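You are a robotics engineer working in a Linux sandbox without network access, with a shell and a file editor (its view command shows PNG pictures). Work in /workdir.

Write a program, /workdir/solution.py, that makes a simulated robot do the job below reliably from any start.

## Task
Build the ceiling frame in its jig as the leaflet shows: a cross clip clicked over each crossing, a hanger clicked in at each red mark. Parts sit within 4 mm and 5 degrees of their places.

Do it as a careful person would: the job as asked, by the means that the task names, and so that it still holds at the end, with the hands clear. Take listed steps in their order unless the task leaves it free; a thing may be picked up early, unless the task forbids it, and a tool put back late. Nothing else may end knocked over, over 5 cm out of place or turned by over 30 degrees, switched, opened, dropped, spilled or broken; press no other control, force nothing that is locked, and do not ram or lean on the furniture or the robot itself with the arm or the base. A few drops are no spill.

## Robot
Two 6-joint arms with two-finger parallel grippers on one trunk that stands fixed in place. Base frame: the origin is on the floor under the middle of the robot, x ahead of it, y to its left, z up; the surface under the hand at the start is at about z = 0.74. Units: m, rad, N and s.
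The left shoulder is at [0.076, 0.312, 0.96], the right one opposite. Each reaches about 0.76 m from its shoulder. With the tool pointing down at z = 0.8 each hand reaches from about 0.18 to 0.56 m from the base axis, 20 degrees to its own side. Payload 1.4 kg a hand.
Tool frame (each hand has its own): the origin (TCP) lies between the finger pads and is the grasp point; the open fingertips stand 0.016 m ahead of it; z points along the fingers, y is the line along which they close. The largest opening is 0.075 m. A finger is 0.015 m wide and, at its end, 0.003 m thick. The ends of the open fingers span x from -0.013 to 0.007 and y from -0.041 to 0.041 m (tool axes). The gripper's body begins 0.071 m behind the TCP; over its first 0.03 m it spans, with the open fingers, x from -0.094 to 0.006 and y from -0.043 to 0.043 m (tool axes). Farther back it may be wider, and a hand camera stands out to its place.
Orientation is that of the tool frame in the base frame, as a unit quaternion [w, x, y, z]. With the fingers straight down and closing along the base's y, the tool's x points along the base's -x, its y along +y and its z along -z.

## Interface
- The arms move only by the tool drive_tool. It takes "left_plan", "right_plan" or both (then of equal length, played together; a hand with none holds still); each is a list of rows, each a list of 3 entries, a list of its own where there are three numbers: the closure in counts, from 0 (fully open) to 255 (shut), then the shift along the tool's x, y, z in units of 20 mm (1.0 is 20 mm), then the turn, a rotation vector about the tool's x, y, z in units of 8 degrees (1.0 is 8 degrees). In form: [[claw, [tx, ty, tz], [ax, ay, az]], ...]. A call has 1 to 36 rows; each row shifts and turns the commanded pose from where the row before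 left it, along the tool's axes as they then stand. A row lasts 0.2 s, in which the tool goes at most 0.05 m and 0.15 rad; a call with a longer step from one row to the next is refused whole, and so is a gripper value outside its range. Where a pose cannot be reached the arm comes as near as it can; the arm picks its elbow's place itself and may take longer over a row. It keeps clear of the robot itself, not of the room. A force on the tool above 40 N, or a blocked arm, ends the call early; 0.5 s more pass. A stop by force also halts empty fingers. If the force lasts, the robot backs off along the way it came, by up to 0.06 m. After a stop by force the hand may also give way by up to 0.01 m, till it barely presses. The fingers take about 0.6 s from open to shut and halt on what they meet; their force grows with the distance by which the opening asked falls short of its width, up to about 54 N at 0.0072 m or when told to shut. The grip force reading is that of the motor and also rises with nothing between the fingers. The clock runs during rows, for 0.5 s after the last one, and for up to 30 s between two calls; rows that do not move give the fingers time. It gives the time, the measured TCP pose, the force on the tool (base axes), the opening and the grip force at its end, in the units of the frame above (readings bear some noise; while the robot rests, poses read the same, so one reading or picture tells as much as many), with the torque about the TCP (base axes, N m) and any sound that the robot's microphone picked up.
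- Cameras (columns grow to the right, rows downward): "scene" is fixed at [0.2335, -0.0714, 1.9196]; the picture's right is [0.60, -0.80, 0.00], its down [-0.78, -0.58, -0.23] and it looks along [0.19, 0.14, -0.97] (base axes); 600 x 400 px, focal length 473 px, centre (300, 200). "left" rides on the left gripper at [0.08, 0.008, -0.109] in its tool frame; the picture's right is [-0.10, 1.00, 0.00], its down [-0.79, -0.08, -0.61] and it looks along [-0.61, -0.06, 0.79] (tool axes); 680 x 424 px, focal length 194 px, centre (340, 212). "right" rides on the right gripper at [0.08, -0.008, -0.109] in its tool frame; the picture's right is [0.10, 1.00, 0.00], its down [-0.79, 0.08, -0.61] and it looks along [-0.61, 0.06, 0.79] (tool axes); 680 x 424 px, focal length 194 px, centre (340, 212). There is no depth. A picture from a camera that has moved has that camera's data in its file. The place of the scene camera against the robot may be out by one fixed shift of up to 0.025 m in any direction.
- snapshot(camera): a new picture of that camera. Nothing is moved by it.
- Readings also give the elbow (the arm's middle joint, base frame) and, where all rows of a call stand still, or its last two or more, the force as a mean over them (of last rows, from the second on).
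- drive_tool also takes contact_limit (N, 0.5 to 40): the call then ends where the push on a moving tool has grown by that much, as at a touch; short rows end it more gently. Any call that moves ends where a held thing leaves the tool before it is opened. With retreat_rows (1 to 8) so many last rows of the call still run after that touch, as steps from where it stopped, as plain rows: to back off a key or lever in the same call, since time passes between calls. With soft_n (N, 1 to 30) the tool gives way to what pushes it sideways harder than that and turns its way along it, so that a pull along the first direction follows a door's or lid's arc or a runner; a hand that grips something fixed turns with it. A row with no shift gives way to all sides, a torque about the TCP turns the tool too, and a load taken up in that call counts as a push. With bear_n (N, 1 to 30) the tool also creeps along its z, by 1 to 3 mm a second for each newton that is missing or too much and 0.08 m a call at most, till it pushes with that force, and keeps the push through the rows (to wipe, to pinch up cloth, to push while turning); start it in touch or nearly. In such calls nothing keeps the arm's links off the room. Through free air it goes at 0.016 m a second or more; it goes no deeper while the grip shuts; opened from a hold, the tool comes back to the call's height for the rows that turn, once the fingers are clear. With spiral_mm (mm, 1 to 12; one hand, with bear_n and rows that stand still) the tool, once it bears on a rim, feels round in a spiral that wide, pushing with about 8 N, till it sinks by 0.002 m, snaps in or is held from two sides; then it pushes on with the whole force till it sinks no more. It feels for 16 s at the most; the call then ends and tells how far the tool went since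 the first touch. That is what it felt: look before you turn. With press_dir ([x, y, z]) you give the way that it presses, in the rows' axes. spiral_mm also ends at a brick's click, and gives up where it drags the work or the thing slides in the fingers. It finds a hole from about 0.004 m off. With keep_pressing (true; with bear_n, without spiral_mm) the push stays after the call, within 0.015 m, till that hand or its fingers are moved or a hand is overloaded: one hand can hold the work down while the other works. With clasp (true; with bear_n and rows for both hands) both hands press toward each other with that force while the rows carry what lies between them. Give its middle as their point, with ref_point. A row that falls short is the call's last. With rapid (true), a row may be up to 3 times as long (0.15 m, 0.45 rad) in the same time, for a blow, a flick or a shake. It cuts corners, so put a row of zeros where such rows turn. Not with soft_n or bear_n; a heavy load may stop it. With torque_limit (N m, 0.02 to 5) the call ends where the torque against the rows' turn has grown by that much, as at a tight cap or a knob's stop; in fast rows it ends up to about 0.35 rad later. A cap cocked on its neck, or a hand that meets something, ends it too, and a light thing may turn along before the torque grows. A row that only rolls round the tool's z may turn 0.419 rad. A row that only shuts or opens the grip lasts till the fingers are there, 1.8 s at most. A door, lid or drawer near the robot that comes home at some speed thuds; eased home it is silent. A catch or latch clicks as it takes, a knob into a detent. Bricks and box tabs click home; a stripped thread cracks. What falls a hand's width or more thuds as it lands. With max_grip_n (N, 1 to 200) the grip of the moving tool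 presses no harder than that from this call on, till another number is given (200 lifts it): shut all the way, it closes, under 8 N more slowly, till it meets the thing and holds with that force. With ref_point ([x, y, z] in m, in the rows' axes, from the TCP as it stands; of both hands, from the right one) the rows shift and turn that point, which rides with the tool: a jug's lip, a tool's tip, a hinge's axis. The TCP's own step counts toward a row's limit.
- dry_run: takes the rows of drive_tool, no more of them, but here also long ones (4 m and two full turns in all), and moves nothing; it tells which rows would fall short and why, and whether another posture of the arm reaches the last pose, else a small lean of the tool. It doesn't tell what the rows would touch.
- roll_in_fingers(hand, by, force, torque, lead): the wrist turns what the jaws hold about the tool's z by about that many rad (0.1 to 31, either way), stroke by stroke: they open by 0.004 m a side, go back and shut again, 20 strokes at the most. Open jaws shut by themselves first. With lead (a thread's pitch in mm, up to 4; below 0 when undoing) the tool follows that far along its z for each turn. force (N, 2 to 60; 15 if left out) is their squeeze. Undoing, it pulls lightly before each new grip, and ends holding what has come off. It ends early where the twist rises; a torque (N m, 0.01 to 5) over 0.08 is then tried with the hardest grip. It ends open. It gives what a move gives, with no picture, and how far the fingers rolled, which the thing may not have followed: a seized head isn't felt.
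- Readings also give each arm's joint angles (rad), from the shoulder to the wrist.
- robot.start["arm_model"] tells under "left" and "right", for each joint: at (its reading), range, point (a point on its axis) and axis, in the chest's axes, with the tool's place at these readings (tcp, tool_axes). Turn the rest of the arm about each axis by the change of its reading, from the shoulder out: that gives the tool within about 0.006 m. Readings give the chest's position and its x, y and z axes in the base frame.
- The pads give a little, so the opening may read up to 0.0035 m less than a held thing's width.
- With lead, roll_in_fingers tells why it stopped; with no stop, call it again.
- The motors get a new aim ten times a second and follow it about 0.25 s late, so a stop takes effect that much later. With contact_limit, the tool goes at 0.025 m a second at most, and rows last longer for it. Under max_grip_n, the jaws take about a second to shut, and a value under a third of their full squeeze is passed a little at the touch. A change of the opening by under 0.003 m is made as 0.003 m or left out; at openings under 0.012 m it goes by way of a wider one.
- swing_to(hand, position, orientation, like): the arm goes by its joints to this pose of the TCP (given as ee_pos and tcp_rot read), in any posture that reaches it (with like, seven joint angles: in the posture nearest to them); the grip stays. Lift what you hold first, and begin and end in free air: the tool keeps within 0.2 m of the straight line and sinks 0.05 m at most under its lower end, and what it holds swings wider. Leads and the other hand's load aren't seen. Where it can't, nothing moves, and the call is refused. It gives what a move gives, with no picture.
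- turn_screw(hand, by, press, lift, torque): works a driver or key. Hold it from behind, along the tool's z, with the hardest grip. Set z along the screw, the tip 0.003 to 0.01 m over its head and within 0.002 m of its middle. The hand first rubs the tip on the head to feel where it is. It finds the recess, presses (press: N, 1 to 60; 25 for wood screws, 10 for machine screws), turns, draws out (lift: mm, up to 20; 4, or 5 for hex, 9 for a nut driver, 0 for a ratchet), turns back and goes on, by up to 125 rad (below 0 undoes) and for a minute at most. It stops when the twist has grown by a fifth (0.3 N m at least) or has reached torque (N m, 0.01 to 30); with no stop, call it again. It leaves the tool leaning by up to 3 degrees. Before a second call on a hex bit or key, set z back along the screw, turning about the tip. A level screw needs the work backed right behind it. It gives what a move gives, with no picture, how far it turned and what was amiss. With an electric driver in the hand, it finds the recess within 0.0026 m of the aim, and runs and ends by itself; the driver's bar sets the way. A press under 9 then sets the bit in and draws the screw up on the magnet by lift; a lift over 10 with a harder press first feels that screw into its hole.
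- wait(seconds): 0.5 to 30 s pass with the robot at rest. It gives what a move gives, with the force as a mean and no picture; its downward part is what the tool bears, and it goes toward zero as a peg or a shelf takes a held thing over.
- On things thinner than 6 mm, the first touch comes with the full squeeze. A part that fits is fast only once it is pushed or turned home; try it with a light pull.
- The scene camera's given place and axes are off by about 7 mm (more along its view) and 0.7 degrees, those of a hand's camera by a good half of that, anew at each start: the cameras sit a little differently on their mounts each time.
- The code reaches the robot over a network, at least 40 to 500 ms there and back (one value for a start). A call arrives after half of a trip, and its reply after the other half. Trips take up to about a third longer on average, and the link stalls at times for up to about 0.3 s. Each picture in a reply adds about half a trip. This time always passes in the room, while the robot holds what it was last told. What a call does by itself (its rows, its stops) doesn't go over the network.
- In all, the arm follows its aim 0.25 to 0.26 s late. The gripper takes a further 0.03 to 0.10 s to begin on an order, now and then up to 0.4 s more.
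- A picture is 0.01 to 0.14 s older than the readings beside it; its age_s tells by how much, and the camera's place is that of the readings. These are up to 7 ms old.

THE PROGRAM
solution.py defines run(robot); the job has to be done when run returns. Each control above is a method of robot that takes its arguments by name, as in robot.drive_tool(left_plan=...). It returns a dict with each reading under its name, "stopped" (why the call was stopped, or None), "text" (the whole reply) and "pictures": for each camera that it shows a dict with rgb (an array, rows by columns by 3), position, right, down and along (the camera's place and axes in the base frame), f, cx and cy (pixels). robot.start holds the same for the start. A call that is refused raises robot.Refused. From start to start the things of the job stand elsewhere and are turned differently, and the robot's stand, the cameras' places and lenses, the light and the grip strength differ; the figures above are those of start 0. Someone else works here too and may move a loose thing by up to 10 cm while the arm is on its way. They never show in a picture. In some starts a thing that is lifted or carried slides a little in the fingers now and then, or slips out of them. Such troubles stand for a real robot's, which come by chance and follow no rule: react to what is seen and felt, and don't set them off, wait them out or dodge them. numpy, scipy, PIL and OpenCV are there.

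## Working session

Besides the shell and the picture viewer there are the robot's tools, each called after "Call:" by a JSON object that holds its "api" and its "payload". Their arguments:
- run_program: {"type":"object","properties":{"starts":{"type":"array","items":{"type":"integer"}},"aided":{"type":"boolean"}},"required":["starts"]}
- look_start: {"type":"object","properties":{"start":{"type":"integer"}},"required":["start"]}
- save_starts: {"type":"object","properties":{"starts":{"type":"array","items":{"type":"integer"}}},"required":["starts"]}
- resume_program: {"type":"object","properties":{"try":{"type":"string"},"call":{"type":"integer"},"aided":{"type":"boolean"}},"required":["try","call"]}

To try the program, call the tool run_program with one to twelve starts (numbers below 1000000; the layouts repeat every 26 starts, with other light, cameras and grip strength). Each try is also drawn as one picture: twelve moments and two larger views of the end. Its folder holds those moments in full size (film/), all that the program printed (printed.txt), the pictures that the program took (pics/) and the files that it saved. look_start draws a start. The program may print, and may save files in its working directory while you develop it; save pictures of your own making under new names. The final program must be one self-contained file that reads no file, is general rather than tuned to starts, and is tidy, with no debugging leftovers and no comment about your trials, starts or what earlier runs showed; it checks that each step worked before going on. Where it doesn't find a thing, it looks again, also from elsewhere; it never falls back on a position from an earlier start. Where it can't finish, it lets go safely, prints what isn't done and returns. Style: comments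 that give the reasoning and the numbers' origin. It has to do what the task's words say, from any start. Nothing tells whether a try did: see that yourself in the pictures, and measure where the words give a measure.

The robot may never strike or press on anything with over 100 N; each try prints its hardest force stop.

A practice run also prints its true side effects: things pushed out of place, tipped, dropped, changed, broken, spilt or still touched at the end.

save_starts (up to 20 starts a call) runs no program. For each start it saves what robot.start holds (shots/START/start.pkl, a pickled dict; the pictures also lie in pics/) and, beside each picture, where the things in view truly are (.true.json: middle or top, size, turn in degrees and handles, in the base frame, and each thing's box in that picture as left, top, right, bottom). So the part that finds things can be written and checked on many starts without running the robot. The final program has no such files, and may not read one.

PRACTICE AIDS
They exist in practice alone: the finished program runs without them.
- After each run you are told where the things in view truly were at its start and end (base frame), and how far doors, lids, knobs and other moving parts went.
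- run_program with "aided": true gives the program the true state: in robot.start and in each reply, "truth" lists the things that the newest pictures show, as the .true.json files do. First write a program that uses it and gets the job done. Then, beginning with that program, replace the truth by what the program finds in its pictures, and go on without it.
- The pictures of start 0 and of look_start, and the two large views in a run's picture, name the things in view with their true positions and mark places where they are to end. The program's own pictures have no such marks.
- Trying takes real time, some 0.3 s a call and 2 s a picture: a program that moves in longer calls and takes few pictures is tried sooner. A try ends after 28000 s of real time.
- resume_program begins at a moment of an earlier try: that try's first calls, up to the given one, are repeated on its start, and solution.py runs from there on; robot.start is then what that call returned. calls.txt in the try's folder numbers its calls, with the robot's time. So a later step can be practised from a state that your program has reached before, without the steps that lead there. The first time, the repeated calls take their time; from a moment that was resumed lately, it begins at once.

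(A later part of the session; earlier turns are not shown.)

```bash
cd /workdir && cat src/e_room.py src/f_search.py
```

```text
# ---------------------------------------------------------------------------------------------
# Keeping clear: the hand is a cloud of balls, everything else is boxes.
# ---------------------------------------------------------------------------------------------

def finger_balls():
    """(x, y, z, radius) in mm, row by row up the finger; higher balls include a margin."""
    balls = []
    for z, back, front, radius in ((14.3, -2, 1, 1.5), (11, -6, 5, 1.5), (7, -10.5, 5, 1.5), (2, -14, 5, 1.8),
                                   (-4, -18, 4.5, 2.3), (-10, -22, 4, 3), (-17, -25, 3, 4),
                                   (-26, -30, 2, 6), (-38, -40, 0, 9), (-55, -65, -3, 14)):
        count = 1 + math.ceil((front - back) / max(6, 1.8 * radius))
        balls += [(x, radius, z, radius) for x in np.linspace(back, front, count)]
    return np.array(balls)


FINGER_BALLS = finger_balls()
BODY_BALLS = np.array([*[(x, y, -90, 23) for x in (-12, -44, -76) for y in (-38, 0, 38)],
                       (-44, 0, -125, 40), (-44, 0, -166, 42),                    # motors
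                       (75, -8, -129, 27), (75, 8, -129, 27),                     # camera
                       (45, 0, -128, 24), (10, 0, -130, 24)]) * MM                # its bracket
HAND_RADII = np.r_[np.tile(FINGER_BALLS[:, 3], 2) * MM, BODY_BALLS[:, 3]]


def room(P, radii, bodies, floor=TABLE):
    """For each row of balls, the least distance from the bodies and the floor (up to 40 mm)."""
    free = np.minimum(P[..., 2] - floor - radii, 0.04)
    radii = np.broadcast_to(radii, free.shape)
    for shape, T in bodies:
        Q = carry(inv(T), P)
        near = np.maximum(shape.lo - Q, Q - shape.hi).max(-1) < radii + 0.04
        if near.any():
            free[near] = np.minimum(free[near], shape.distance(Q[near]) - radii[near])
    return free.min(-1)


def hand_balls(tools, opening):
    """Centres of the hand's balls at a row of tool poses; opening may differ by row."""
    fingers = on_fingers(FINGER_BALLS[:, :3], 0)
    fingers = fingers + np.multiply.outer(np.ones(len(tools)) * opening / 2, np.sign(fingers) * (0, 1, 0))
    return np.concatenate([carry(tools, fingers), carry(tools, BODY_BALLS[:, :3])], 1)


def hand_room(arm, q, opening, bodies, floor=TABLE):
    """Clearance of hand, wrist and forearm at joint angles q (n x 6), with the other arm parked."""
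    bodies = [*bodies, (PARKED_ARM, pose((0.17, -0.42 * arm.side, 1.13)))]
    _, joints, axes = chain(q)
    links = [joints[:, 3] + s * (joints[:, 2] - joints[:, 3]) for s in (0, 0.2, 0.4)]
    links.append(joints[:, 4] - 0.065 * axes[:, 4])     # the wrist's motor stands out
    balls = np.concatenate([hand_balls(arm.forward(q), opening), np.stack(links, 1) + arm.true_foot], 1)
    return room(balls, np.r_[HAND_RADII, [0.045] * 4], bodies, floor)


def find_route(arm, goal, bodies, load=None):
    """A path of joint angles to the goal angles that keeps 20 mm clear, except near its ends.

    load holds the points of a carried part, in the tool frame. The lowest route is preferred,
    so that a part that slips has not far to fall."""
    def clearance(q):
        floor = TABLE + 0.02      # so that it also passes over parts that someone has moved
        free = hand_room(arm, q, arm.opening, bodies, floor)
        return free if load is None else np.minimum(free, room(carry(arm.forward(q), load), 0, bodies, floor))

    def lifted(q, height):
        T = arm.forward(q)
        above = arm.backward(raised(T, height))
        if within_limits(above, 0.5):
            return above
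        return q - np.eye(6)[1] * height / max(0.3, norm(T[:2, 3] - arm.foot[:2]))

    start = arm.joints
    ends = clearance(np.array([start, goal])) - 2 * MM
    heights = sorted(((a, b) for a in (0, 0.03, 0.06, 0.1, 0.15) for b in (0, 0.03, 0.06, 0.1, 0.15)), key=sum)
    options = [[lifted(start, a), lifted(goal, b)] for a, b in heights]
    for k in range(150):
        via = lifted((start + goal) / 2, 0.12) + RNG.normal(size=6) * (0.1 + k / 300)
        options.append([lifted(start, RNG.uniform(0, 0.15)), via, lifted(goal, RNG.uniform(0, 0.15))])
    for margin, vias in [(margin, vias) for margin in (0.02, 0.008) for vias in options]:
        corners = np.array([start, *vias, goal])
        path = finely(corners)
        way = np.r_[0, np.cumsum(norm(np.diff(arm.forward(path)[:, :3, 3], axis=0)))]
        need = np.minimum(ends[0] + 5 * margin * way, ends[1] + 5 * margin * (way[-1] - way))
        need = np.minimum(need, margin)
        if within_limits(corners[1:-1], -0.5).all() and all(
                (clearance(path[::k]) >= need[::k]).all() for k in (5, 1)):
            return path
    return None


# ---------------------------------------------------------------------------------------------
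# Searching for parts whose place is not known: many poses are tried against several pictures.
# ---------------------------------------------------------------------------------------------

class Ground:
    """A height map of the table and of what is known to lie on it."""
    CELL, CORNER, SIZE = 2 * MM, np.array([0, -1.2]), (600, 1200)

    def __init__(self, bodies):
        self.height = np.full(self.SIZE, TABLE, np.float32)
        for body in bodies:
            self.add(*body)

    def add(self, shape, T):
        for box in shape.boxes:
            corners = carry(T, np.stack(np.meshgrid(*box.T), -1).reshape(-1, 3))
            outline = cv2.convexHull(self.cells(corners)[:, ::-1].copy())
            top = cv2.fillConvexPoly(np.zeros_like(self.height), outline, corners[:, 2].max())
            self.height = np.maximum(self.height, top)

    def taken(self, shape, T):
        """Whether something else lies where this would lie."""
        P = shape.middle + 0.8 * (shape.points - shape.middle)
        return (self.under(carry(T, P)) > TABLE + MM).mean() > 0.15

    def cells(self, P):
        return np.rint((P[..., :2] - self.CORNER) / self.CELL).astype(np.int32)

    def under(self, P):
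        return self.height[tuple(np.moveaxis(np.clip(self.cells(P), 0, np.subtract(self.SIZE, 1)), -1, 0))]

    def drop(self, shape, poses):
        """Lowers each pose until it touches, and lets it tip for as long as its middle sinks."""
        P = shape.points[::max(1, len(shape.points) // 50)] - shape.middle

        def lowered(T):
            Q = carry(T, P)
            return raised(T, (self.under(Q) - Q[..., 2]).max(1)[:, None])

        poses = lowered(poses @ pose(shape.middle))
        uneven = np.nonzero(np.ptp(self.under(carry(poses, P)), axis=1) > 0)[0]
        for angle in np.repeat([12, 6, 3, 1.5], 3) * DEG if len(uneven) else ():
            tipped = lowered(nudge(poses[uneven], RNG.normal(size=(len(uneven), 6)) * (0, 0, 0, angle, angle, 0)))
            lower = tipped[:, 2, 3] < poses[uneven, 2, 3]
            poses[uneven[lower]] = tipped[lower]
        return poses @ pose(-shape.middle)


def rate_across(pictures, shape, P, D, poses, tolerance):
    """The mean of each pose's two best ratings, among the pictures that show it from near by."""
    middles = carry(poses, shape.middle[None])[:, 0]
    ratings = np.full((len(pictures) + 2, len(poses)), 0.25)
    for rating, pic in zip(ratings, pictures):
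        distance = norm(middles - pic.camera[:3, 3])
        near = np.nonzero(distance < 0.45)[0]
        near = near[pic.shows(middles[near], [])]
        if len(near):
            # Far off, a pixel is coarse, and any pose finds edges: the tolerance shrinks to match.
            for group, scale in ((near[distance[near] < 0.32], 1), (near[distance[near] >= 0.32], 0.7)):
                if len(group):
                    rating[group] = pic.rate(P, D, poses[group], tolerance * scale)
    return np.sort(ratings, 0)[-2:].mean(0)


def propose(pictures, shape, rest, area, ground, tipping, count):
    """The likeliest poses of a shape that lies on this rest, with its middle in the area."""
    centre, half = area
    from_above = ~shape.hides(inv(rest)[:3, 2] * 10, shape.points)
    order = draw(from_above * shape.weights, 70)
    P, D = shape.points[order], shape.directions[order]
    # One pose per 8 x 8 mm, and per turn that moves the part's ends by 10 mm.
    arm = norm((shape.hi - shape.lo) @ np.abs(rest[:2, :3].T)) / 2
    turns = math.pi if abs(rest[2, 2]) > 0.9 else 2 * math.pi
    total = int(np.prod(np.divide(half, 4 * MM)) * turns * max(arm, 0.05) / 0.01)
    poses, ratings = [], []
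    for first in range(0, total, 20000):
        u = np.outer(np.arange(first, first + 20000), 1.22074408 ** -np.arange(1.0, 4)) % 1   # an even spread
        T = centre @ pose((2 * u - 1) * (*half, 0), about(2, u[:, 2] * turns)) @ rest
        T = ground.drop(shape, T) if tipping else T[ground.under(T[:, :3, 3]) < TABLE + MM]
        rating = rate_across(pictures, shape, P[:30], D[:30], T, 6)
        best = np.argsort(-rating)[:max(200, 3000 * 20000 // total)]
        poses.append(T[best])
        ratings.append(rating[best])
    poses, rating = np.concatenate(poses), np.concatenate(ratings)
    scatter = np.array([3 * MM, 3 * MM, tipping * 1.5 * MM, *[tipping * 2 * MM / arm] * 2, 3 * MM / arm])
    for keep, tolerance, size in ((1500, 4, 1), (500, 3, 0.5), (200, 3, 0.3)):
        # Each survivor is replaced by the best of its variants, so that no part crowds out another.
        poses = np.repeat(poses[np.argsort(-rating)[:keep]], 8, 0) @ pose(shape.middle)
        poses = nudge(poses, RNG.normal(size=(len(poses), 6)) * scatter * size) @ pose(-shape.middle)
        rating = rate_across(pictures, shape, P, D, poses, tolerance).reshape(-1, 8)
        poses, rating = poses[rating.argmax(1) + 8 * np.arange(len(rating))], rating.max(1)
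        rating[~leading(poses, rating, shape, 3)] = 0
    return [(rating[k], poses[k]) for k in np.argsort(-rating * leading(poses, rating, shape, 1))[:count]]


def leading(poses, rating, shape, count):
    """Marks the poses that have fewer than count better ones close by."""
    middles, axes = carry(poses, shape.middle[None])[:, 0], poses[:, :3, 0]
    close = (cdist(middles, middles) < 12 * MM) & (np.abs(axes @ axes.T) > math.cos(15 * DEG))
    return (close & (rating > rating[:, None])).sum(1) < count


def verify(pictures, shape, T, bodies, tipping):
    """Fits a proposed pose in the three pictures that show it best, and joins the results."""
    P = carry(T, shape.points[::3])
    worth = [pic.shows(P, [(shape, T), *bodies]).mean() / norm(P.mean(0) - pic.camera[:3, 3]) ** 2 for pic in pictures]
    views = [k for k in np.argsort(worth)[-3:] if worth[k] > max(0.8, 0.25 * max(worth))]
    if not views:
        return Match(T)
    doubt = spread((2.5, 2.5, 0.5 + 2 * tipping), (0.3 + 3 * tipping, 0.3 + 3 * tipping, 3))
    matches = [locate(pictures[k], shape, T, doubt + pictures[k].doubt(T), bodies, tries=300, keep=1) for k in views]
    weights = np.array([worth[k] for k in views])
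    score = np.average([m.score for m in matches], weights=weights)
    weights *= [m.score ** 4 + 1e-9 for m in matches]
    return Match(nudge(T, np.average([gap(m.pose, T) for m in matches], 0, weights)), score)


def search(pictures, shape, rests, count, area, bodies, tipping, least):
    """Up to count poses of a shape among the known bodies; with tipping, also on top of them.
    The area is a pose on the table and half its length and width. Real parts score about 0.8,
    chance about 0.45; none is taken under least."""
    ground, found, doubtful = Ground(bodies), [], []

    def accept(match, score):
        if match.score > score and len(found) < count and (tipping or not ground.taken(shape, match.pose)):
            found.append(match.pose)
            ground.add(shape, match.pose)

    proposals = [p for rest in rests for p in propose(pictures, shape, rest, area, ground, tipping, 40)]
    for rating, T in sorted(proposals, key=lambda p: -p[0]):
        if len(found) < count and len(doubtful) < 25 and (tipping or not ground.taken(shape, T)):
            doubtful.append(verify(pictures, shape, T, bodies + [(shape, S) for S in found], tipping))
            accept(doubtful[-1], 0.85 if tipping else 0.76)
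            log(f"   {shape.name} {rating:.2f} {doubtful[-1].score:.2f} {np.round(T[:3, 3], 3)} {T[2, 2]:.1f}")  #DEV
    for match in sorted(doubtful, key=lambda m: -m.score):
        accept(match, least)
    return found


def find_leaflet(pictures, jig):
    """The leaflet stands behind the jig and faces the robot."""
    places = jig @ grid(np.arange(0.2, 0.4, 0.008), np.arange(-0.12, 0.12, 0.008), np.arange(-9, 10, 1.5) * DEG, 0)
    places = places @ LEAFLET_ON_FOOT
    return places[sum(pic.rate(LEAFLET.points[::3], LEAFLET.directions[::3], places, 4) for pic in pictures).argmax()]
```

```bash
cd /workdir && cat src/g_plan.py
```

```text
# ---------------------------------------------------------------------------------------------
# Which hand takes which part how, and where it is set down in between if it needs a new grip.
# ---------------------------------------------------------------------------------------------

PAD = np.array([-1, 0, 7.5]) * MM  # the spot of the pads that is laid on a part, 8 mm from the tip
FINGERTIP = np.array([0, 0, 15.5]) * MM
LIFT = 35 * MM                     # a part is first lifted straight up by this much
REGRIP = 1.5                       # cost of setting a part down, against that of awkward grips
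TWINS = pose(R=about(2, [0, math.pi]))   # every part looks the same after half a turn


def backed(tools, distance):
    """Tool poses drawn back along the fingers."""
    return tools @ pose(-np.multiply.outer(distance, UP))


def lean(tools):
    return np.arccos(np.clip(-tools[..., 2, 2], -1, 1))


class Kind:
    """A sort of part: its shape, the ways to hold it and the ways it can lie on a flat top."""

    def __init__(self, shape, faces, firm, loose, rests, steepest, rims, snaps):
        """faces: its widths in x and y, where it is gripped. A grip is (closing axis, spot, skew,
        cost). The firm ones are fit for seating the part; the loose ones, on edges or askew,
        reach farther but serve only to fetch it. steepest: the tool's largest lean at the seat.
        rims: the narrow places on the way in, see Job.pass_rim."""
        self.shape, self.faces = shape, np.multiply(faces, MM)
        self.steepest, self.rims, self.snaps = steepest * DEG, rims, snaps
        self.rests = []
        for turn in np.multiply(rests, DEG):
            T = pose(-rot(turn) @ shape.middle, rot(turn))
            self.rests.append(raised(T, -carry(T, shape.points)[:, 2].min()))
        found = []
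        for k, (axis, spot, skewed, cost) in enumerate(firm + loose):
            width = faces[axis] * math.cos(skewed * DEG) + min(faces[1 - axis], 25) * abs(math.sin(skewed * DEG))
            found += [(about(2, skewed * DEG) @ about(axis, turn * DEG) @ tool_axes(yaw), spot, width, cost, k < len(firm))
                      for yaw in ((90, -90), (0, 180))[axis] for turn in np.arange(0, 360, 15 if skewed else 7.5)]
        R, spots, widths, costs, firm = map(np.array, zip(*found))
        grasps, widths = pose(spots * MM - R @ PAD, R), widths * MM             # tool in part frame
        own = [(shape, np.eye(4))]
        hand = hand_balls(grasps, widths + 8 * MM)
        over_table = np.array([room(carry(raised(rest, TABLE), hand), HAND_RADII, []) for rest in self.rests])
        keep = (room(hand, HAND_RADII, own, floor=-1) > 1.5 * MM) & (over_table > 1.5 * MM).any(0)
        self.grasps, self.widths, self.costs, self.firm = grasps[keep], widths[keep], costs[keep], firm[keep]
        self.on_rest = over_table[:, keep] > 1.5 * MM
        # How far the hand must draw back until even the shut fingers would be clear of the part.
        ways = np.arange(10, 100, 5) * MM
        touch = [room(hand_balls(backed(self.grasps, way), 0), HAND_RADII, own, floor=-1) < 2 * MM for way in ways]
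        self.depths = (ways[:, None] * touch).max(0) + 5 * MM

    def unlike(self, grasp):
        """How much each grasp differs from this one: 1 for 30 mm or 25 degrees."""
        return norm(gap(self.grasps, grasp) / np.repeat([30 * MM, 25 * DEG], 3))

    def squared(self, grasp, opening):
        """The pads draw a part square and into their middle. The opening, which reads 0.8 mm
        small, shows whether they have, and which faces they hold."""
        misses = np.abs(self.faces - 0.8 * MM - opening)
        if misses.min() > 1.3 * MM:
            return grasp
        axis = misses.argmin()
        closing = np.eye(3)[axis] * math.copysign(1, grasp[axis, 1])
        turn = np.cross(grasp[:3, 1], closing)
        R = rot(turn / np.sinc(math.asin(min(1, norm(turn))) / math.pi)) @ grasp[:3, :3]
        return pose(carry(grasp, PAD[None])[0] * (1 - closing ** 2) - R @ PAD, R)

    def lying(self, T):
        """The pose T made to lie squarely on the table or the jig's plate, if it does so within 5 mm."""
        shape = self.shape
        for rest in [rest @ turn for rest in self.rests for turn in TWINS]:
            tilt = np.cross(T[:3, :3] @ rest[2, :3], UP)
            level = nudge(T @ pose(shape.middle), np.r_[0, 0, 0, tilt]) @ pose(-shape.middle)
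            for top in (TABLE, TABLE + PLATE * MM):
                level = raised(level, top - carry(level, shape.points)[:, 2].min())
                if level[2, :3] @ rest[2, :3] > 0.999 and norm(carry(level - T, shape.points)).max() < 5 * MM:
                    return level
        return None


class Rim:
    """A narrow place on a part's way in: its height over the seat, how far off-centre the part
    comes down in x and y, how much lower its leading edge is then held (all in mm), how far it
    is twisted (degrees) and how hard it is pushed over (N)."""

    def __init__(self, height, reach, dip, twist, push):
        self.height, self.reach, self.dip = height * MM, np.multiply(reach, MM), np.multiply(dip, MM)
        self.twist, self.push = twist * DEG, push


def channel_kind(shape):
    grips = [(1, (x, 0, 11.5), 0, (x / 70) ** 2) for x in range(-100, 101, 20)]
    return Kind(shape, (2 * shape.hi[0] / MM, 47), grips, [], [(0, 0, 0)], 45,
                [Rim(10, (3, 3), (4, 3), 1.2, 0.7)], snaps=False)


SHORTS, LONGS = channel_kind(SHORT), channel_kind(LONG)
# Only its ends tell where along a short channel the fingers are. The gripper's body hides the far
# one; the one under the camera is in the picture if it is less than 0.1 m from the fingers.
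SHORTS.costs += 1.5 * (SHORT.hi[0] - SHORTS.grasps[:, 0, 3] * np.sign(SHORTS.grasps[:, 0, 0]) > 0.09)
# A clip goes on over the long channel's lips first, and then between those of the short one.
CLIPS = Kind(CLIP, (52, 36),
             [(0, (0, 0, 21), 0, 0), *[(0, (0, y, z), 0, 1) for y, z in ((9, 15), (-9, 15), (0, 9))]],
             [(1, (0, 0, 26.5), 0, 0.3), *[(1, (x, 0, 16), 0, 1) for x in (-23, 23)],
              *[(axis, (0, 0, z), a, 0.8) for axis, z in ((0, 21), (1, 26.5)) for a in (-15, 15)]],
             [(0, 0, 0), (90, 0, 0), (0, 90, 0), (180, 0, 0)], 35,
             [Rim(27.7, (2.5, 0), (-5, 0), 2.5, 3), Rim(9.7, (0, 2.5), (0, 2.5), 1.5, 1.5)], snaps=True)
# A hanger is held by its stem. Lying, it rests on the edge of its foot and on the stem's end.
# It goes in between the lips first, and then between the two tabs on the channel's floor.
HANGERS = Kind(HANGER, (15, 12),
               [(axis, (o * axis, o * (1 - axis), z), 0, abs(o) / 30 + (z - 55) ** 2 / 4000)
                for axis in (0, 1) for o in (-3, 0, 3) for z in (45, 60, 75, 90)],
               [(axis, (o * axis, o * (1 - axis), z), a, 0.5 + abs(a) / 40)
                for axis in (0, 1) for o in (-3, 3) for z in (38, 65) for a in (-35, -20, 20, 35)],
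               [(0, 0, 0), (0, 96, 0), (98, 0, 0)], 25,
               [Rim(16.7, (0, 2.5), (0, 3), 2.5, 1.5), Rim(5, (2.5, 0), (2, 0), 0.5, 0.7)], snaps=True)


class Part:
    def __init__(self, kind, T):
        self.kind = kind
        self.seat = None          # the seat that it has been put in
        self.tried = np.zeros((2, len(kind.grasps)))   # by arm: extra cost of grasps like those used before
        self.lay(T)

    def lay(self, T):
        """Takes T as the pose, made level if the part lies on a flat top."""
        level = None if self.seat is not None else self.kind.lying(T)
        self.pose, self.level = (T, False) if level is None else (level, True)

    @property
    def body(self):
        return self.kind.shape, self.pose

    @property
    def middle(self):
        return carry(self.pose, self.kind.shape.middle[None])[0]


def strain(arm, tools, reserve=1.0):
    """How awkward tool poses are for an arm; infinite if it can't take them."""
    q = arm.backward(tools)
    cost = (lean(tools) / (60 * DEG)) ** 2 + 4 * np.maximum(1.0 - q[..., 2], 0) ** 2
    cost += np.maximum(np.abs(q[..., 5]) - 1.5, 0) + np.maximum(np.abs(q[..., 3:5]).max(-1) - 1.1, 0)
    return np.where(within_limits(q, reserve) & (lean(tools) < 91 * DEG), cost, np.inf)


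def hold_costs(arm, tools, widths, depths, bodies, reserve=1.0):
    """The same, given that the open hand must fit in, draw back and lift among these bodies.
    With a reserve under 1 it may come nearer to the joints' limits, and graze things."""
    cost = strain(arm, tools, reserve)
    widths, depths = np.broadcast_to(widths, cost.shape), np.broadcast_to(depths, cost.shape)
    for stop in (tools, raised(tools, LIFT), backed(tools, depths / 2), backed(tools, depths + 10 * MM)):
        ok = np.isfinite(cost)
        if ok.any():
            q = arm.backward(stop[ok])
            free = hand_room(arm, q, widths[ok] + 8 * MM, bodies)
            fits = within_limits(q, reserve / 2) & (free > (4 * reserve - 3) * 1.5 * MM)
            cost[ok] += np.where(fits, np.maximum(1 - free / (3.5 * MM), 0) * 0.3, np.inf)
    return cost


def seat_costs(arm, kind, seats, grasps, widths, depths, bodies, reserve=1.0):
    """For each grasp, the cost of the best seat and that seat's pose."""
    poses = np.array([S @ turn for S in seats for turn in TWINS])
    slant = lean(poses[:, None] @ grasps)
    cost = np.full(slant.shape, np.inf)
    for k, S in enumerate(poses):
        ok = slant[k] < kind.steepest + (1 - reserve) * 10 * DEG
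        cost[k, ok] = hold_costs(arm, S @ grasps[ok], widths[ok], depths[ok], bodies, reserve)
    cost += (slant / kind.steepest) ** 2
    return cost.min(0), poses[cost.argmin(0)]


class Plan:
    """The cheapest way to get one part of a kind into one of some seats.

    Every grasp of every arm has a cost to go: that of seating the part with it, or of setting
    the part down somewhere and going on from there with a new grasp, up to three times."""

    def __init__(self, arms, jig, kind, seats, bodies):
        self.arms, self.jig, self.kind, self.seats, self.bodies = arms, jig, kind, seats, bodies
        self.finish = np.array([seat_costs(arm, kind, seats, kind.grasps, kind.widths, kind.depths, bodies)[0]
                                for arm in arms]) + np.where(kind.firm, 0, np.inf)
        self.places = None

    def picks(self, T, bodies):
        """Per arm and grasp, the cost of taking a part that lies at T."""
        kind = self.kind
        return np.array([hold_costs(arm, T @ kind.grasps, kind.widths, kind.depths, bodies) for arm in self.arms])

    def find_places(self):
        """Draws free places on the table and on the jig's plate. Until a place comes into
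        question, its costs leave out the neighbours and have a flat surcharge instead."""
        kind, count = self.kind, 4000
        rest = RNG.integers(-len(kind.rests), min(3, len(kind.rests)), count).clip(0)
        # The table's near edge lies 0.17 m before the jig's middle.
        xy = RNG.uniform((-0.13, -0.5), (0.25, 0.5), (count, 2))
        z = (np.abs(xy) < JIG.hi[:2]).all(1) * PLATE * MM
        places = self.jig @ pose(np.c_[xy, z], about(2, RNG.uniform(0, 2 * math.pi, count))) @ np.array(kind.rests)[rest]
        P = carry(places, kind.shape.points[::max(1, len(kind.shape.points) // 60)])
        free = room(P, 0, [(RAILS if shape is JIG else shape, T) for shape, T in self.bodies], floor=-1)
        ok = np.nonzero((free > 15 * MM) & (carry(inv(self.jig), P)[..., 0].min(1) > -0.15))[0][:700]
        self.places, self.tops, self.checked = places[ok], TABLE + z[ok], np.zeros(len(ok), bool)
        self.tolls = REGRIP + 0.5 * (1 - free[ok] / 0.04)
        self.holds = np.full((len(ok), *self.finish.shape), np.inf, np.float32)
        for k, usable in enumerate(kind.on_rest[rest[ok]]):
            self.holds[k][:, usable] = [strain(arm, self.places[k] @ kind.grasps[usable]) + 0.3 for arm in self.arms]

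    def solve(self, first):
        """first(to_go, onward) gives a cost and the place where its way first stops, if it does.
        The places on that way are checked, until the best way has only checked ones."""
        if self.places is None:
            self.find_places()
        for turn in range(101):
            if turn == 100:       # enough: make do with the places that are checked
                self.holds[~self.checked], self.checked[:] = np.inf, True
            to_go = self.finish + self.kind.costs
            for _ in range(3):
                onward = (self.holds + to_go.astype(np.float32)).min((1, 2)) + self.tolls
                via = self.holds + onward[:, None, None].astype(np.float32)
                to_go = np.minimum(self.finish, via.min(0)) + self.kind.costs
            result, k = first(to_go, onward, via)
            for _ in range(3):
                if k is None or not self.checked[k]:
                    break
                arm, grasp = np.unravel_index((self.holds[k] + to_go).argmin(), to_go.shape)
                k = self.next_place(via, arm, grasp)
            if k is None or self.checked[k]:
                return result
            self.holds[k] = np.maximum(self.holds[k] - 0.3, self.picks(self.places[k], self.bodies))
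            self.checked[k] = True

    def next_place(self, via, arm, grasp):
        k = via[:, arm, grasp].argmin()
        return k if via[k, arm, grasp] < self.finish[arm, grasp] else None

    def choose(self, parts, bodies_without):
        """The part to take next, with the indices of the arm and the grasp; None if there is none."""
        starts = np.array([self.picks(part.pose, bodies_without(part)) + part.tried for part in parts])

        def first(to_go, onward=None, via=None):
            total = starts + to_go
            part, arm, grasp = np.unravel_index(total.argmin(), total.shape)
            if np.isinf(total.min()):
                return None, None
            return (parts[part], arm, grasp), None if via is None else self.next_place(via, arm, grasp)

        direct = self.finish + self.kind.costs
        return first(direct)[0] if (starts + direct).min() < REGRIP + 1 else self.solve(first)

    def destination(self, arm, grasp, index, may_seat=True):
        """Where a part goes that is held much as with the kind's grasp of this index: its pose
        there, and whether that is a seat. None if there is no such place."""
        kind, one = self.kind, slice(index, index + 1)
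        (cost,), (seat,) = seat_costs(arm, kind, self.seats, grasp[None], kind.widths[one], kind.depths[one], self.bodies, 0.5)
        cost += 0 if may_seat and kind.firm[index] else np.inf
        if cost < REGRIP + 1:
            return seat, True
        if self.places is None:
            self.find_places()
        # If the part has slid so that the fingers stand out under it, it is let go from that much higher.
        places = np.concatenate([self.places @ turn for turn in TWINS])
        tips = (carry(places @ grasp, on_fingers(FINGER_BALLS[:, :3], kind.widths[index] + 8 * MM))[..., 2]
                - HAND_RADII[:-len(BODY_BALLS)]).min(1)
        fall = np.maximum(np.tile(self.tops, 2) + 1.5 * MM - tips, 0)
        places[:, 2, 3] += fall
        puts = hold_costs(arm, places @ grasp, kind.widths[one], kind.depths[one], self.bodies, 0.7) + fall / (2 * MM)

        def first(to_go, onward, via):
            total = puts + np.tile(np.minimum(onward, 30), 2)   # a dead end is still better than none
            k = total.argmin()
            if total[k] < cost:
                return (places[k], False), k % len(onward)
            return (seat, True) if np.isfinite(cost) else None, None

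        return self.solve(first)


def plan_rake(arms, part, bodies):
    """For a part that no grasp reaches: an arm, and where its shut fingertips press on the part
    and where they draw it to. Leaning far over on its side, the hand reaches 0.1 m farther."""
    shape, T = part.body
    # The tips go on top of its broadest piece: a channel's floor, a clip's back, a hanger's foot.
    plumb = carry(T, shape.boxes[0]).mean(0) + np.outer(np.arange(60, -40, -0.5) * MM, UP)
    spot = plumb[np.argmax((shape.distance(carry(inv(T), plumb)) < 0.5 * MM) | (plumb[:, 2] < TABLE))]
    yaw, pitch, roll = (a.ravel() for a in np.meshgrid(np.arange(-90, 91, 15), np.arange(0, 71, 10), (-90, -45, 0, 45, 90)))
    tools = pose(spot, tool_axes(yaw, pitch) @ about(2, roll * DEG)) @ pose(-FINGERTIP)
    for _ in range(8):            # in a channel, a leaning finger comes to rest on the lip instead
        clear = room(hand_balls(raised(tools, 3 * MM), 0), HAND_RADII, [part.body], floor=-1) > 0
        tools[~clear, 2, 3] += 3 * MM
    angle, length = (a.ravel() for a in np.meshgrid(np.arange(0, 360, 10) * DEG, np.arange(0.04, 0.17, 0.02)))
    pulls = about(2, angle)[..., 0] * length[:, None]
    P = carry(T, shape.points[::max(1, len(shape.points) // 40)])
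    free = np.min([room(P + share * pulls[:, None], 0, bodies, floor=-1) for share in np.linspace(0.25, 1, 7)], 0)
    best = (np.inf, None)
    for arm in arms:
        start = np.where(clear, hold_costs(arm, tools, -8 * MM, 10 * MM, bodies, 0.6), np.inf)
        left = norm((spot + pulls - arm.true_foot)[:, :2])
        for k in np.argsort(left + (free < 12 * MM))[:12] if np.isfinite(start).any() else ():
            if free[k] > 4 * MM and left[k] < norm((spot - arm.true_foot)[:2]) - 0.02:
                cost = start + 30 * left[k] + sum(hold_costs(arm, pose(share * pulls[k]) @ tools, -8 * MM, 10 * MM, bodies, 0.6)
                                                  for share in (0.5, 1)) / 4
                if cost.min() < best[0]:
                    best = (cost.min(), (arm, tools[cost.argmin()], pulls[k]))
    return best[1]


def seat_at(x, y, z, yaw):
    return pose(np.array([x, y, z]) * MM, about(2, yaw * DEG))


# The leaflet's steps 2 to 6, with the seats in the jig's frame. The far hangers go in first:
# standing, they would be in the hand's way.
STEPS = [(SHORTS, [seat_at(0, y, PLATE, 0) for y in (-PITCH, 0, PITCH)]),
         (LONGS, [seat_at(x, 0, PLATE + 18, 90) for x in (-GAUGE, GAUGE)]),
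         *[(CLIPS, [seat_at(x, y, PLATE + 36 - 27.7, 0) for y in (-PITCH, 0, PITCH)]) for x in (-GAUGE, GAUGE)],
         *[(HANGERS, [seat_at(x, y, PLATE + 19.3, 90) for y in (-MARK, MARK)]) for x in (GAUGE, -GAUGE)]]
```

```bash
cd /workdir && sed -n 1,300p src/h_job.py
```

```text
# ---------------------------------------------------------------------------------------------
# The job
# ---------------------------------------------------------------------------------------------

# The rows of Job.pass_rim: share of the reach, depth under the rim (mm), shares of the dip and of
# the twist, push downward (N) and share of the push sideways.
SWEEP = np.array([
    (-1, -4, 1, 0, 0, 0), (-1, -1, 1, 0, 0, 0), (-1, 2, 1, 0, 1, 0), (-1, 3, 1, 0, 1.5, 0), (-1, 3, 1, 0, 1.5, 0),
    (-0.5, 3, 1, 0.5, 1.5, 0.3), (0, 3, 1, 1, 1.5, 0.6), (0.3, 3, 1, 0, 1.5, 1), (0.5, 3, 1, -1, 1.5, 1),
    (0.5, 4, 1, -1, 1.5, 1), (0.5, 4, 0.8, 0, 2, 1), (0.5, 4, 0.6, 1, 2, 1), (0.5, 5, 0.5, 1, 2, 1),
    (0.3, 5, 0.4, 0, 2, 1), (0.3, 5, 0.3, -1, 2, 1), (0.3, 5, 0.2, -1, 2, 0.8), (0, 6, 0.1, 0, 2, 0.6),
    (0, 6, 0, 0.7, 2, 0.3), (0, 6, 0, 0.7, 2, 0), (0, 6, 0, -0.4, 2, 0), (0, 6, 0, 0, 2, 0), (0, 6, 0, 0, 2, 0)])
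# Where each hand looks from at first: azimuth from its shoulder (outward is positive), reach,
# height, lean and turn of the tool. The first views show the jig, the others the table around it.
SURVEY = [(-40, 0.30, 0.93, 0, 0), (-40, 0.34, 0.90, 0, -60), (-45, 0.44, 0.90, 15, 25), (-20, 0.48, 0.92, 20, 0),
          (5, 0.47, 0.92, 14, 30), (-15, 0.45, 0.92, 0, 90), (5, 0.36, 0.92, 0, 90), (30, 0.40, 0.92, 0, 70),
          (40, 0.34, 0.92, 0, 20), (-15, 0.25, 0.93, 0, 85), (-5, 0.25, 0.95, 0, 0)]
FAR_VIEWS = [(-25, 0.58, 0.9, 40, 0), (-10, 0.58, 0.9, 40, 0), (10, 0.58, 0.9, 40, 0)]   # once the leaflet is known
STOCK = {LONGS: 2, SHORTS: 3, CLIPS: 6, HANGERS: 4}   # long ones first: a short one looks like half of one
THERE, GONE = 0.6, 0.45           # scores of a fit over which a part is there, and under which it is not
EMPTY = 4 * MM                    # fingers that are less open than this hold nothing


class Lost(Trouble):
    """A part is not where it was."""

    def __init__(self, part):
        super().__init__(f"a {part.kind.shape.name} is not where it was")
        self.part = part


def misfit(shape, T, seat):
    """How far the worst lower corner of a part is from its place in a seat: sideways, and in height."""
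    corners = shape.lo * [(1, 1, 1), (-1, 1, 1), (1, -1, 1), (-1, -1, 1)]
    off = min((carry(T - seat @ turn, corners) for turn in TWINS), key=lambda d: norm(d).sum())
    return norm(off[:, :2]).max(), np.abs(off[:, 2]).max()


class Job:
    def __init__(self, robot):
        self.link = Link(robot)
        self.arms = [Arm(self.link, hand) for hand in ("left", "right")]
        self.arm = self.arms[0]   # the arm at work; the other one is parked
        self.jig = self.leaflet = None
        self.surveys = 0
        self.parts = []
        self.held = None          # the part in the hand
        self.grasp = None         # the tool's pose in that part's frame
        self.grip = None          # the index of the kind's grasp that is most like it
        self.doubt_frame = False  # whether a part has failed to go in since the frame was inspected

    def bodies(self, *without):
        """All that the hands must keep clear of. The frame is fixed by the first sight of the
        jig, which may be out by 25 mm, so the trunk is placed by the shoulders."""
        left, right = (arm.true_foot for arm in self.arms)
        trunk = pose((left + right) / 2, about(2, math.atan2(*(left - right)[:2] * (-1, 1))))
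        fixed = [(TRUNK, trunk), (JIG, self.jig), (LEAFLET, self.leaflet)]
        return [b for b in fixed if b[1] is not None] + [p.body for p in self.parts if p not in without]

    # -- moving about --

    def use(self, arm):
        if arm is not self.arm:
            self.park()
        self.arm = arm

    def park(self):
        self.travel(pose((0.22, 0.5 * self.arm.side, 0.97), tool_axes(50 * self.arm.side)))

    def travel(self, goal, run_up=False):
        """Takes the hand, with what it holds, to a tool pose."""
        arm = self.arm
        load = None if self.held is None else carry(inv(self.grasp), self.held.kind.shape.points[::4])
        if norm(gap(goal, arm.tool)[:3]) > 0.1:
            arm.trim = np.eye(4)
        path = find_route(arm, arm.backward(goal), self.bodies(self.held), load)
        if path is None:
            raise Trouble("no free way for the hand")
        arm.follow(path, run_up=run_up)

    # -- seeing --

    def calibrate_camera(self):
        """The fingers' outline tells how the camera sits on its hand."""
        arm = self.arm
        pic = Picture(self.link.snapshot(arm.hand), np.eye(4), arm.mount, arm.opening)
        doubt = levered(spread((2.5, 2.5, 4.5), 0.25, arm.mount[:3, :3]), -arm.mount[:3, 3])
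        match = locate(pic, Fingers(arm.opening), np.eye(4), doubt, tries=4000)
        log("camera", arm.hand, round(match.score, 2), np.round((inv(match.pose) @ arm.mount)[:3, 3] / MM, 1))  #DEV
        if match.score > 0.75:
            arm.mount = inv(match.pose) @ arm.mount
        return match.score > 0.75

    def observe(self):
        """A picture. If it shows enough of the jig, that corrects its pose and the arm's model."""
        arm = self.arm
        pic = arm.look()
        if self.held is not None:
            self.held.pose = pic.tool @ inv(self.grasp)
        if arm.sightings:
            match = locate(pic, JIG, self.jig, pic.doubt(self.jig), [p.body for p in self.parts],
                           1000 if len(arm.sightings) > 3 else 6000)
        else:
            match = find_jig(pic)
        if match.score > (0.65 if arm.sightings else 0.7) and match.seen > 0.06 and match.odd < 8:
            if self.jig is None:
                self.jig = pose((*match.pose[:2, 3], TABLE), about(2, rotvec(match.pose[:3, :3])[2]))
            pic.tool_doubt = levered(match.covariance, pic.tool[:3, 3] - match.pose[:3, 3])
            pic.tool = self.jig @ inv(match.pose) @ pic.tool
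            arm.learn(pic.tool, pic.tool_doubt)
            pic.sighted = True
        return pic

    def sight_held(self, pic, mm, degrees):
        """Fits the held part. The pads fix it across them; along them it may be out by so many mm
        and degrees, or by much more if it has slid."""
        part = self.held
        if self.arm.opening < EMPTY:
            raise Lost(part)

        def fit(expected, mm, degrees):
            askew = (0.7 if part.kind.firm[self.grip] else 4) + degrees / 10
            doubt = spread((mm, 0.5 + mm / 20, mm), (askew, degrees, askew), pic.tool[:3, :3])
            doubt = levered(doubt, expected[:3, 3] - carry(pic.tool, PAD[None])[0]) + spread(0.1, 0.05)
            return locate(pic, part.kind.shape, expected, doubt, self.bodies(part), 1000 + 500 * round(mm))

        match, slid = (fit(pic.tool @ inv(self.grasp), *doubt) for doubt in ((mm, degrees), (10, 10)))
        if best_of([match, slid], (0, 0.015)) is slid:
            match = fit(slid.pose, 4, 5)
        if match.score > 0.55:
            self.grasp = inv(match.pose) @ pic.tool
        part.pose = pic.tool @ inv(self.grasp)
        return match.score > 0.55

    def sight_part(self, pic, part, mm, degrees, anchor=False, lengthwise=0):
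        """Fits a part that lies near its known pose. False if it shows to be gone, None if the
        picture doesn't tell. With anchor, the part's being level on the table corrects the hand's pose."""
        tilt, height = (0.3, 0.7) if part.level else (2, 1.5)
        doubt = pic.doubt(part.pose) + spread((mm, mm, height), (tilt, tilt, degrees))
        doubt += spread((lengthwise, 0, 0), 0, part.pose[:3, :3])
        match = locate(pic, part.kind.shape, part.pose, doubt, self.bodies(part), 300 + 200 * round(mm + lengthwise))
        if match.score < THERE or match.seen < 0.1:
            return False if match.score < GONE and match.seen > 0.2 else None
        part.lay(match.pose)
        if anchor:
            fix = part.pose @ inv(match.pose)
            self.arm.trim, pic.tool = fix @ self.arm.trim, fix @ pic.tool
        return True

    def look_at(self, point, count):
        """Pictures of a spot from 0.25 m, each from another side."""
        R = tool_axes(RNG.uniform(-180, 180, 400), RNG.uniform(0, 40, 400))
        views = pose(point, R) @ pose((-0.035, 0, -0.14))
        costs = [hold_costs(arm, views, 0.12, 0, self.bodies()) + 0.3 * (arm is not self.arm) for arm in self.arms]
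        k = int(np.argmin([np.sort(cost)[10] for cost in costs]))
        self.use(self.arms[k])
        self.arm.set_opening(0.075)
        pictures, cost = [], costs[k]
        while len(pictures) < count and np.isfinite(cost).any():
            view = views[cost.argmin()]
            self.travel(view)
            pictures.append(self.observe())
            cost += 2 * np.exp(-(norm(gap(views, view)[:, 3:]) / 0.7) ** 2)
        return pictures

    def tour(self, arm, again):
        """One hand's pictures of its half of the table."""
        self.use(arm)
        arm.set_opening(0.075)
        calibrated, taken = bool(arm.sightings) or self.calibrate_camera(), []
        for view in SURVEY + FAR_VIEWS * (self.leaflet is not None):
            azimuth, reach, height, pitch, turn = view + RNG.uniform(-1, 1, 5) * (10, 0.02, 0.01, 0, 20) * again
            p = arm.true_foot + about(2, azimuth * arm.side * DEG)[:, 0] * reach
            T = pose((p[0], p[1], height), tool_axes((azimuth + turn) * arm.side, pitch))
            q = arm.backward(T[None])
            if within_limits(q, 0).all() and hand_room(arm, q, arm.opening, self.bodies())[0] > 0.01:
                self.travel(T)
                calibrated = calibrated or self.calibrate_camera()
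                taken.append((arm.read_joints, self.observe()))
        for joints, pic in taken:
            if not pic.sighted:   # by now the arm's model is better than when this was taken
                pic.tool, pic.tool_doubt = arm.predict(joints)[0], arm.doubt(joints)
        return [pic for joints, pic in taken]

    def survey(self):
        """Looks the table over with both hands, drops the loose parts that are no longer where
        they were, and adds those that are missing. Each survey looks from other places."""
        again, self.surveys = self.surveys > 0, self.surveys + 1
        pictures = [pic for arm in self.arms[::-1] for pic in self.tour(arm, again)]
        if not all(arm.sightings for arm in self.arms):
            raise Trouble("the jig was not found")
        self.leaflet = find_leaflet(pictures, self.jig)
        for part in [part for part in self.parts if part.seat is None]:
            if verify(pictures, *part.body, self.bodies(part), not part.level).score < THERE:
                self.parts.remove(part)
        # Parts are laid out on the table, and clips upright; only later may they have fallen.
        table, frame = (self.jig @ pose((0.155, 0, 0)), (0.325, 0.8)), (self.jig, (0.18, 0.25))
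        for area, tipping in [(table, False)] + again * [(frame, True)]:
            for kind, count in STOCK.items():
                count -= sum(part.kind is kind for part in self.parts)
                rests = kind.rests[:1] if kind is CLIPS and not again else kind.rests
                found = count and search(pictures, kind.shape, rests, count, area, self.bodies(), tipping,
                                         least=0.72 if tipping else THERE)
                self.parts += [Part(kind, T) for T in found or ()]
        mark(self, "surveyed")  #DEV

    def find_again(self, part):
        """Searches for a part that was moved or has fallen: close by first, and then farther off."""
        self.parts.remove(part)
        spot, pictures = np.r_[part.middle[:2], TABLE], []
        for radius, offsets in ((0.05, [(0, 0)]), (0.13, []), (0.2, [(0, 0.13), (0, -0.13), (0.08, 0), (-0.08, 0)])):
            for offset in offsets:
                pictures += self.look_at(spot + (*offset, 0.02), 1 if pictures else 3)
            found = search(pictures, part.kind.shape, part.kind.rests, 1, (pose(spot), (radius, radius)),
                           self.bodies(), tipping=True, least=0.74 if radius < 0.1 else 0.66)
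            if found:
                if part.seat is not None and max(misfit(part.kind.shape, found[0], part.seat)) > 6 * MM:
                    part.seat = None
                part.lay(found[0])
                self.parts.append(part)
                mark(self, "found again")  #DEV
                return

    # -- handling --

    def best_opening(self, tool, width):
        """The opening that leaves most room between a part and its neighbours."""
        openings = np.minimum(width + np.array([24, 20, 16, 12, 8]) * MM, 0.075)
        q = np.tile(self.arm.backward(backed(tool, 3 * MM)), (len(openings), 1))
        return openings[np.argmax(np.round(hand_room(self.arm, q, openings, self.bodies()) / MM))]

    def check_around(self, part):
        """Looks at a part from close by, and at the loose parts around it. A channel that someone
        has moved along its length looks much the same, so it is searched for that way."""
        pic = self.observe()
        if not self.sight_part(pic, part, 5, 4, anchor=True, lengthwise=0 if part.kind.snaps else 25):
            raise Lost(part)
        for other in self.parts:
            near = other.kind.shape.distance(carry(inv(other.pose), pic.tool[None, :3, 3]))[0] < 0.13
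            if near and other is not part and other.seat is None and self.sight_part(pic, other, 2, 2) is False:
                raise Lost(other)

    def pick(self, part, grip):
        arm, kind = self.arm, part.kind
        grasp, width, depth = kind.grasps[grip], kind.widths[grip], kind.depths[grip]
        arm.set_opening(self.best_opening(part.pose @ grasp, width))
        self.travel(backed(part.pose @ grasp, depth + 25 * MM), run_up=True)
        self.check_around(part)
        if np.isinf(hold_costs(arm, (part.pose @ grasp)[None], width, depth, self.bodies(part), 0.4)).all():
            raise Trouble("no room for the planned grip")
        arm.settle(backed(part.pose @ grasp, depth + 3 * MM), 1.5 * MM)
        if not self.sight_part(self.observe(), part, 1.5, 1.5, anchor=True):
            raise Lost(part)
        if norm(gap(backed(part.pose @ grasp, depth + 3 * MM), arm.tool)[:2]) > 1.5 * MM:
            arm.settle(backed(part.pose @ grasp, depth + 3 * MM), 1.5 * MM)
        arrived = arm.arrive(part.pose @ grasp) < 5 * MM
        if arrived:
            arm.set_opening(0)
        if not arrived or not width - 10 * MM < arm.opening < width + 4 * MM:
            log("   opening", arm.opening, width, arrived)  #DEV
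            arm.set_opening(self.best_opening(arm.tool, width))
            arm.line(backed(arm.tool, depth + 15 * MM))
            raise Trouble(f"the fingers did not close on a {kind.shape.name}")
        self.held, self.grasp = part, kind.squared(inv(part.pose) @ arm.tool, arm.opening)
        self.grip = kind.unlike(self.grasp).argmin()
        self.link.snapped = False
        arm.line(raised(arm.tool, LIFT))
        self.sight_held(self.observe(), 2, 3)

    def release(self):
        arm, part = self.arm, self.held
        part.pose = arm.tool @ inv(self.grasp)
        opening, self.held = self.best_opening(arm.tool, arm.opening), None
        arm.set_opening(opening)
        arm.line(backed(arm.tool, part.kind.depths[self.grip] + 20 * MM))

    def work(self, place, moves, forces):
        """Takes the held part through poses near a place (nudges in that place's axes), one in each
        row, and pushes it with these forces."""
        arm = self.arm
        aims = arm.bearing(place @ nudge(np.eye(4), moves) @ self.grasp, inv(self.grasp)[:3, 3], forces)
        arm.play(np.r_[arm.paced(aims[:1], 0.008 + 0.0005 * norm(forces[0])), aims[1:]])

    def press(self, place, force):
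        self.work(place, np.zeros((1, 6)), [-force * UP])

    def put_down(self, place):
        arm, part, grasp = self.arm, self.held, self.grasp
        self.travel(raised(place @ grasp, 20 * MM), run_up=True)
        self.sight_held(self.observe(), 3, 4)
        if not within_limits(arm.backward(place @ self.grasp), 0) or (place @ (grasp - self.grasp))[2, 3] > 5 * MM:
            raise Trouble(f"a {part.kind.shape.name} has slid in the fingers")
        arm.settle(raised(place @ self.grasp, 8 * MM), 2 * MM, 1)
        self.press(place, 1.5)
        self.press(arm.tool @ inv(self.grasp), 0)
        self.release()
        part.lay(Ground(self.bodies(part)).drop(part.kind.shape, place[None])[0])
        if self.sight_part(self.observe(), part, 3, 3) is False:
```

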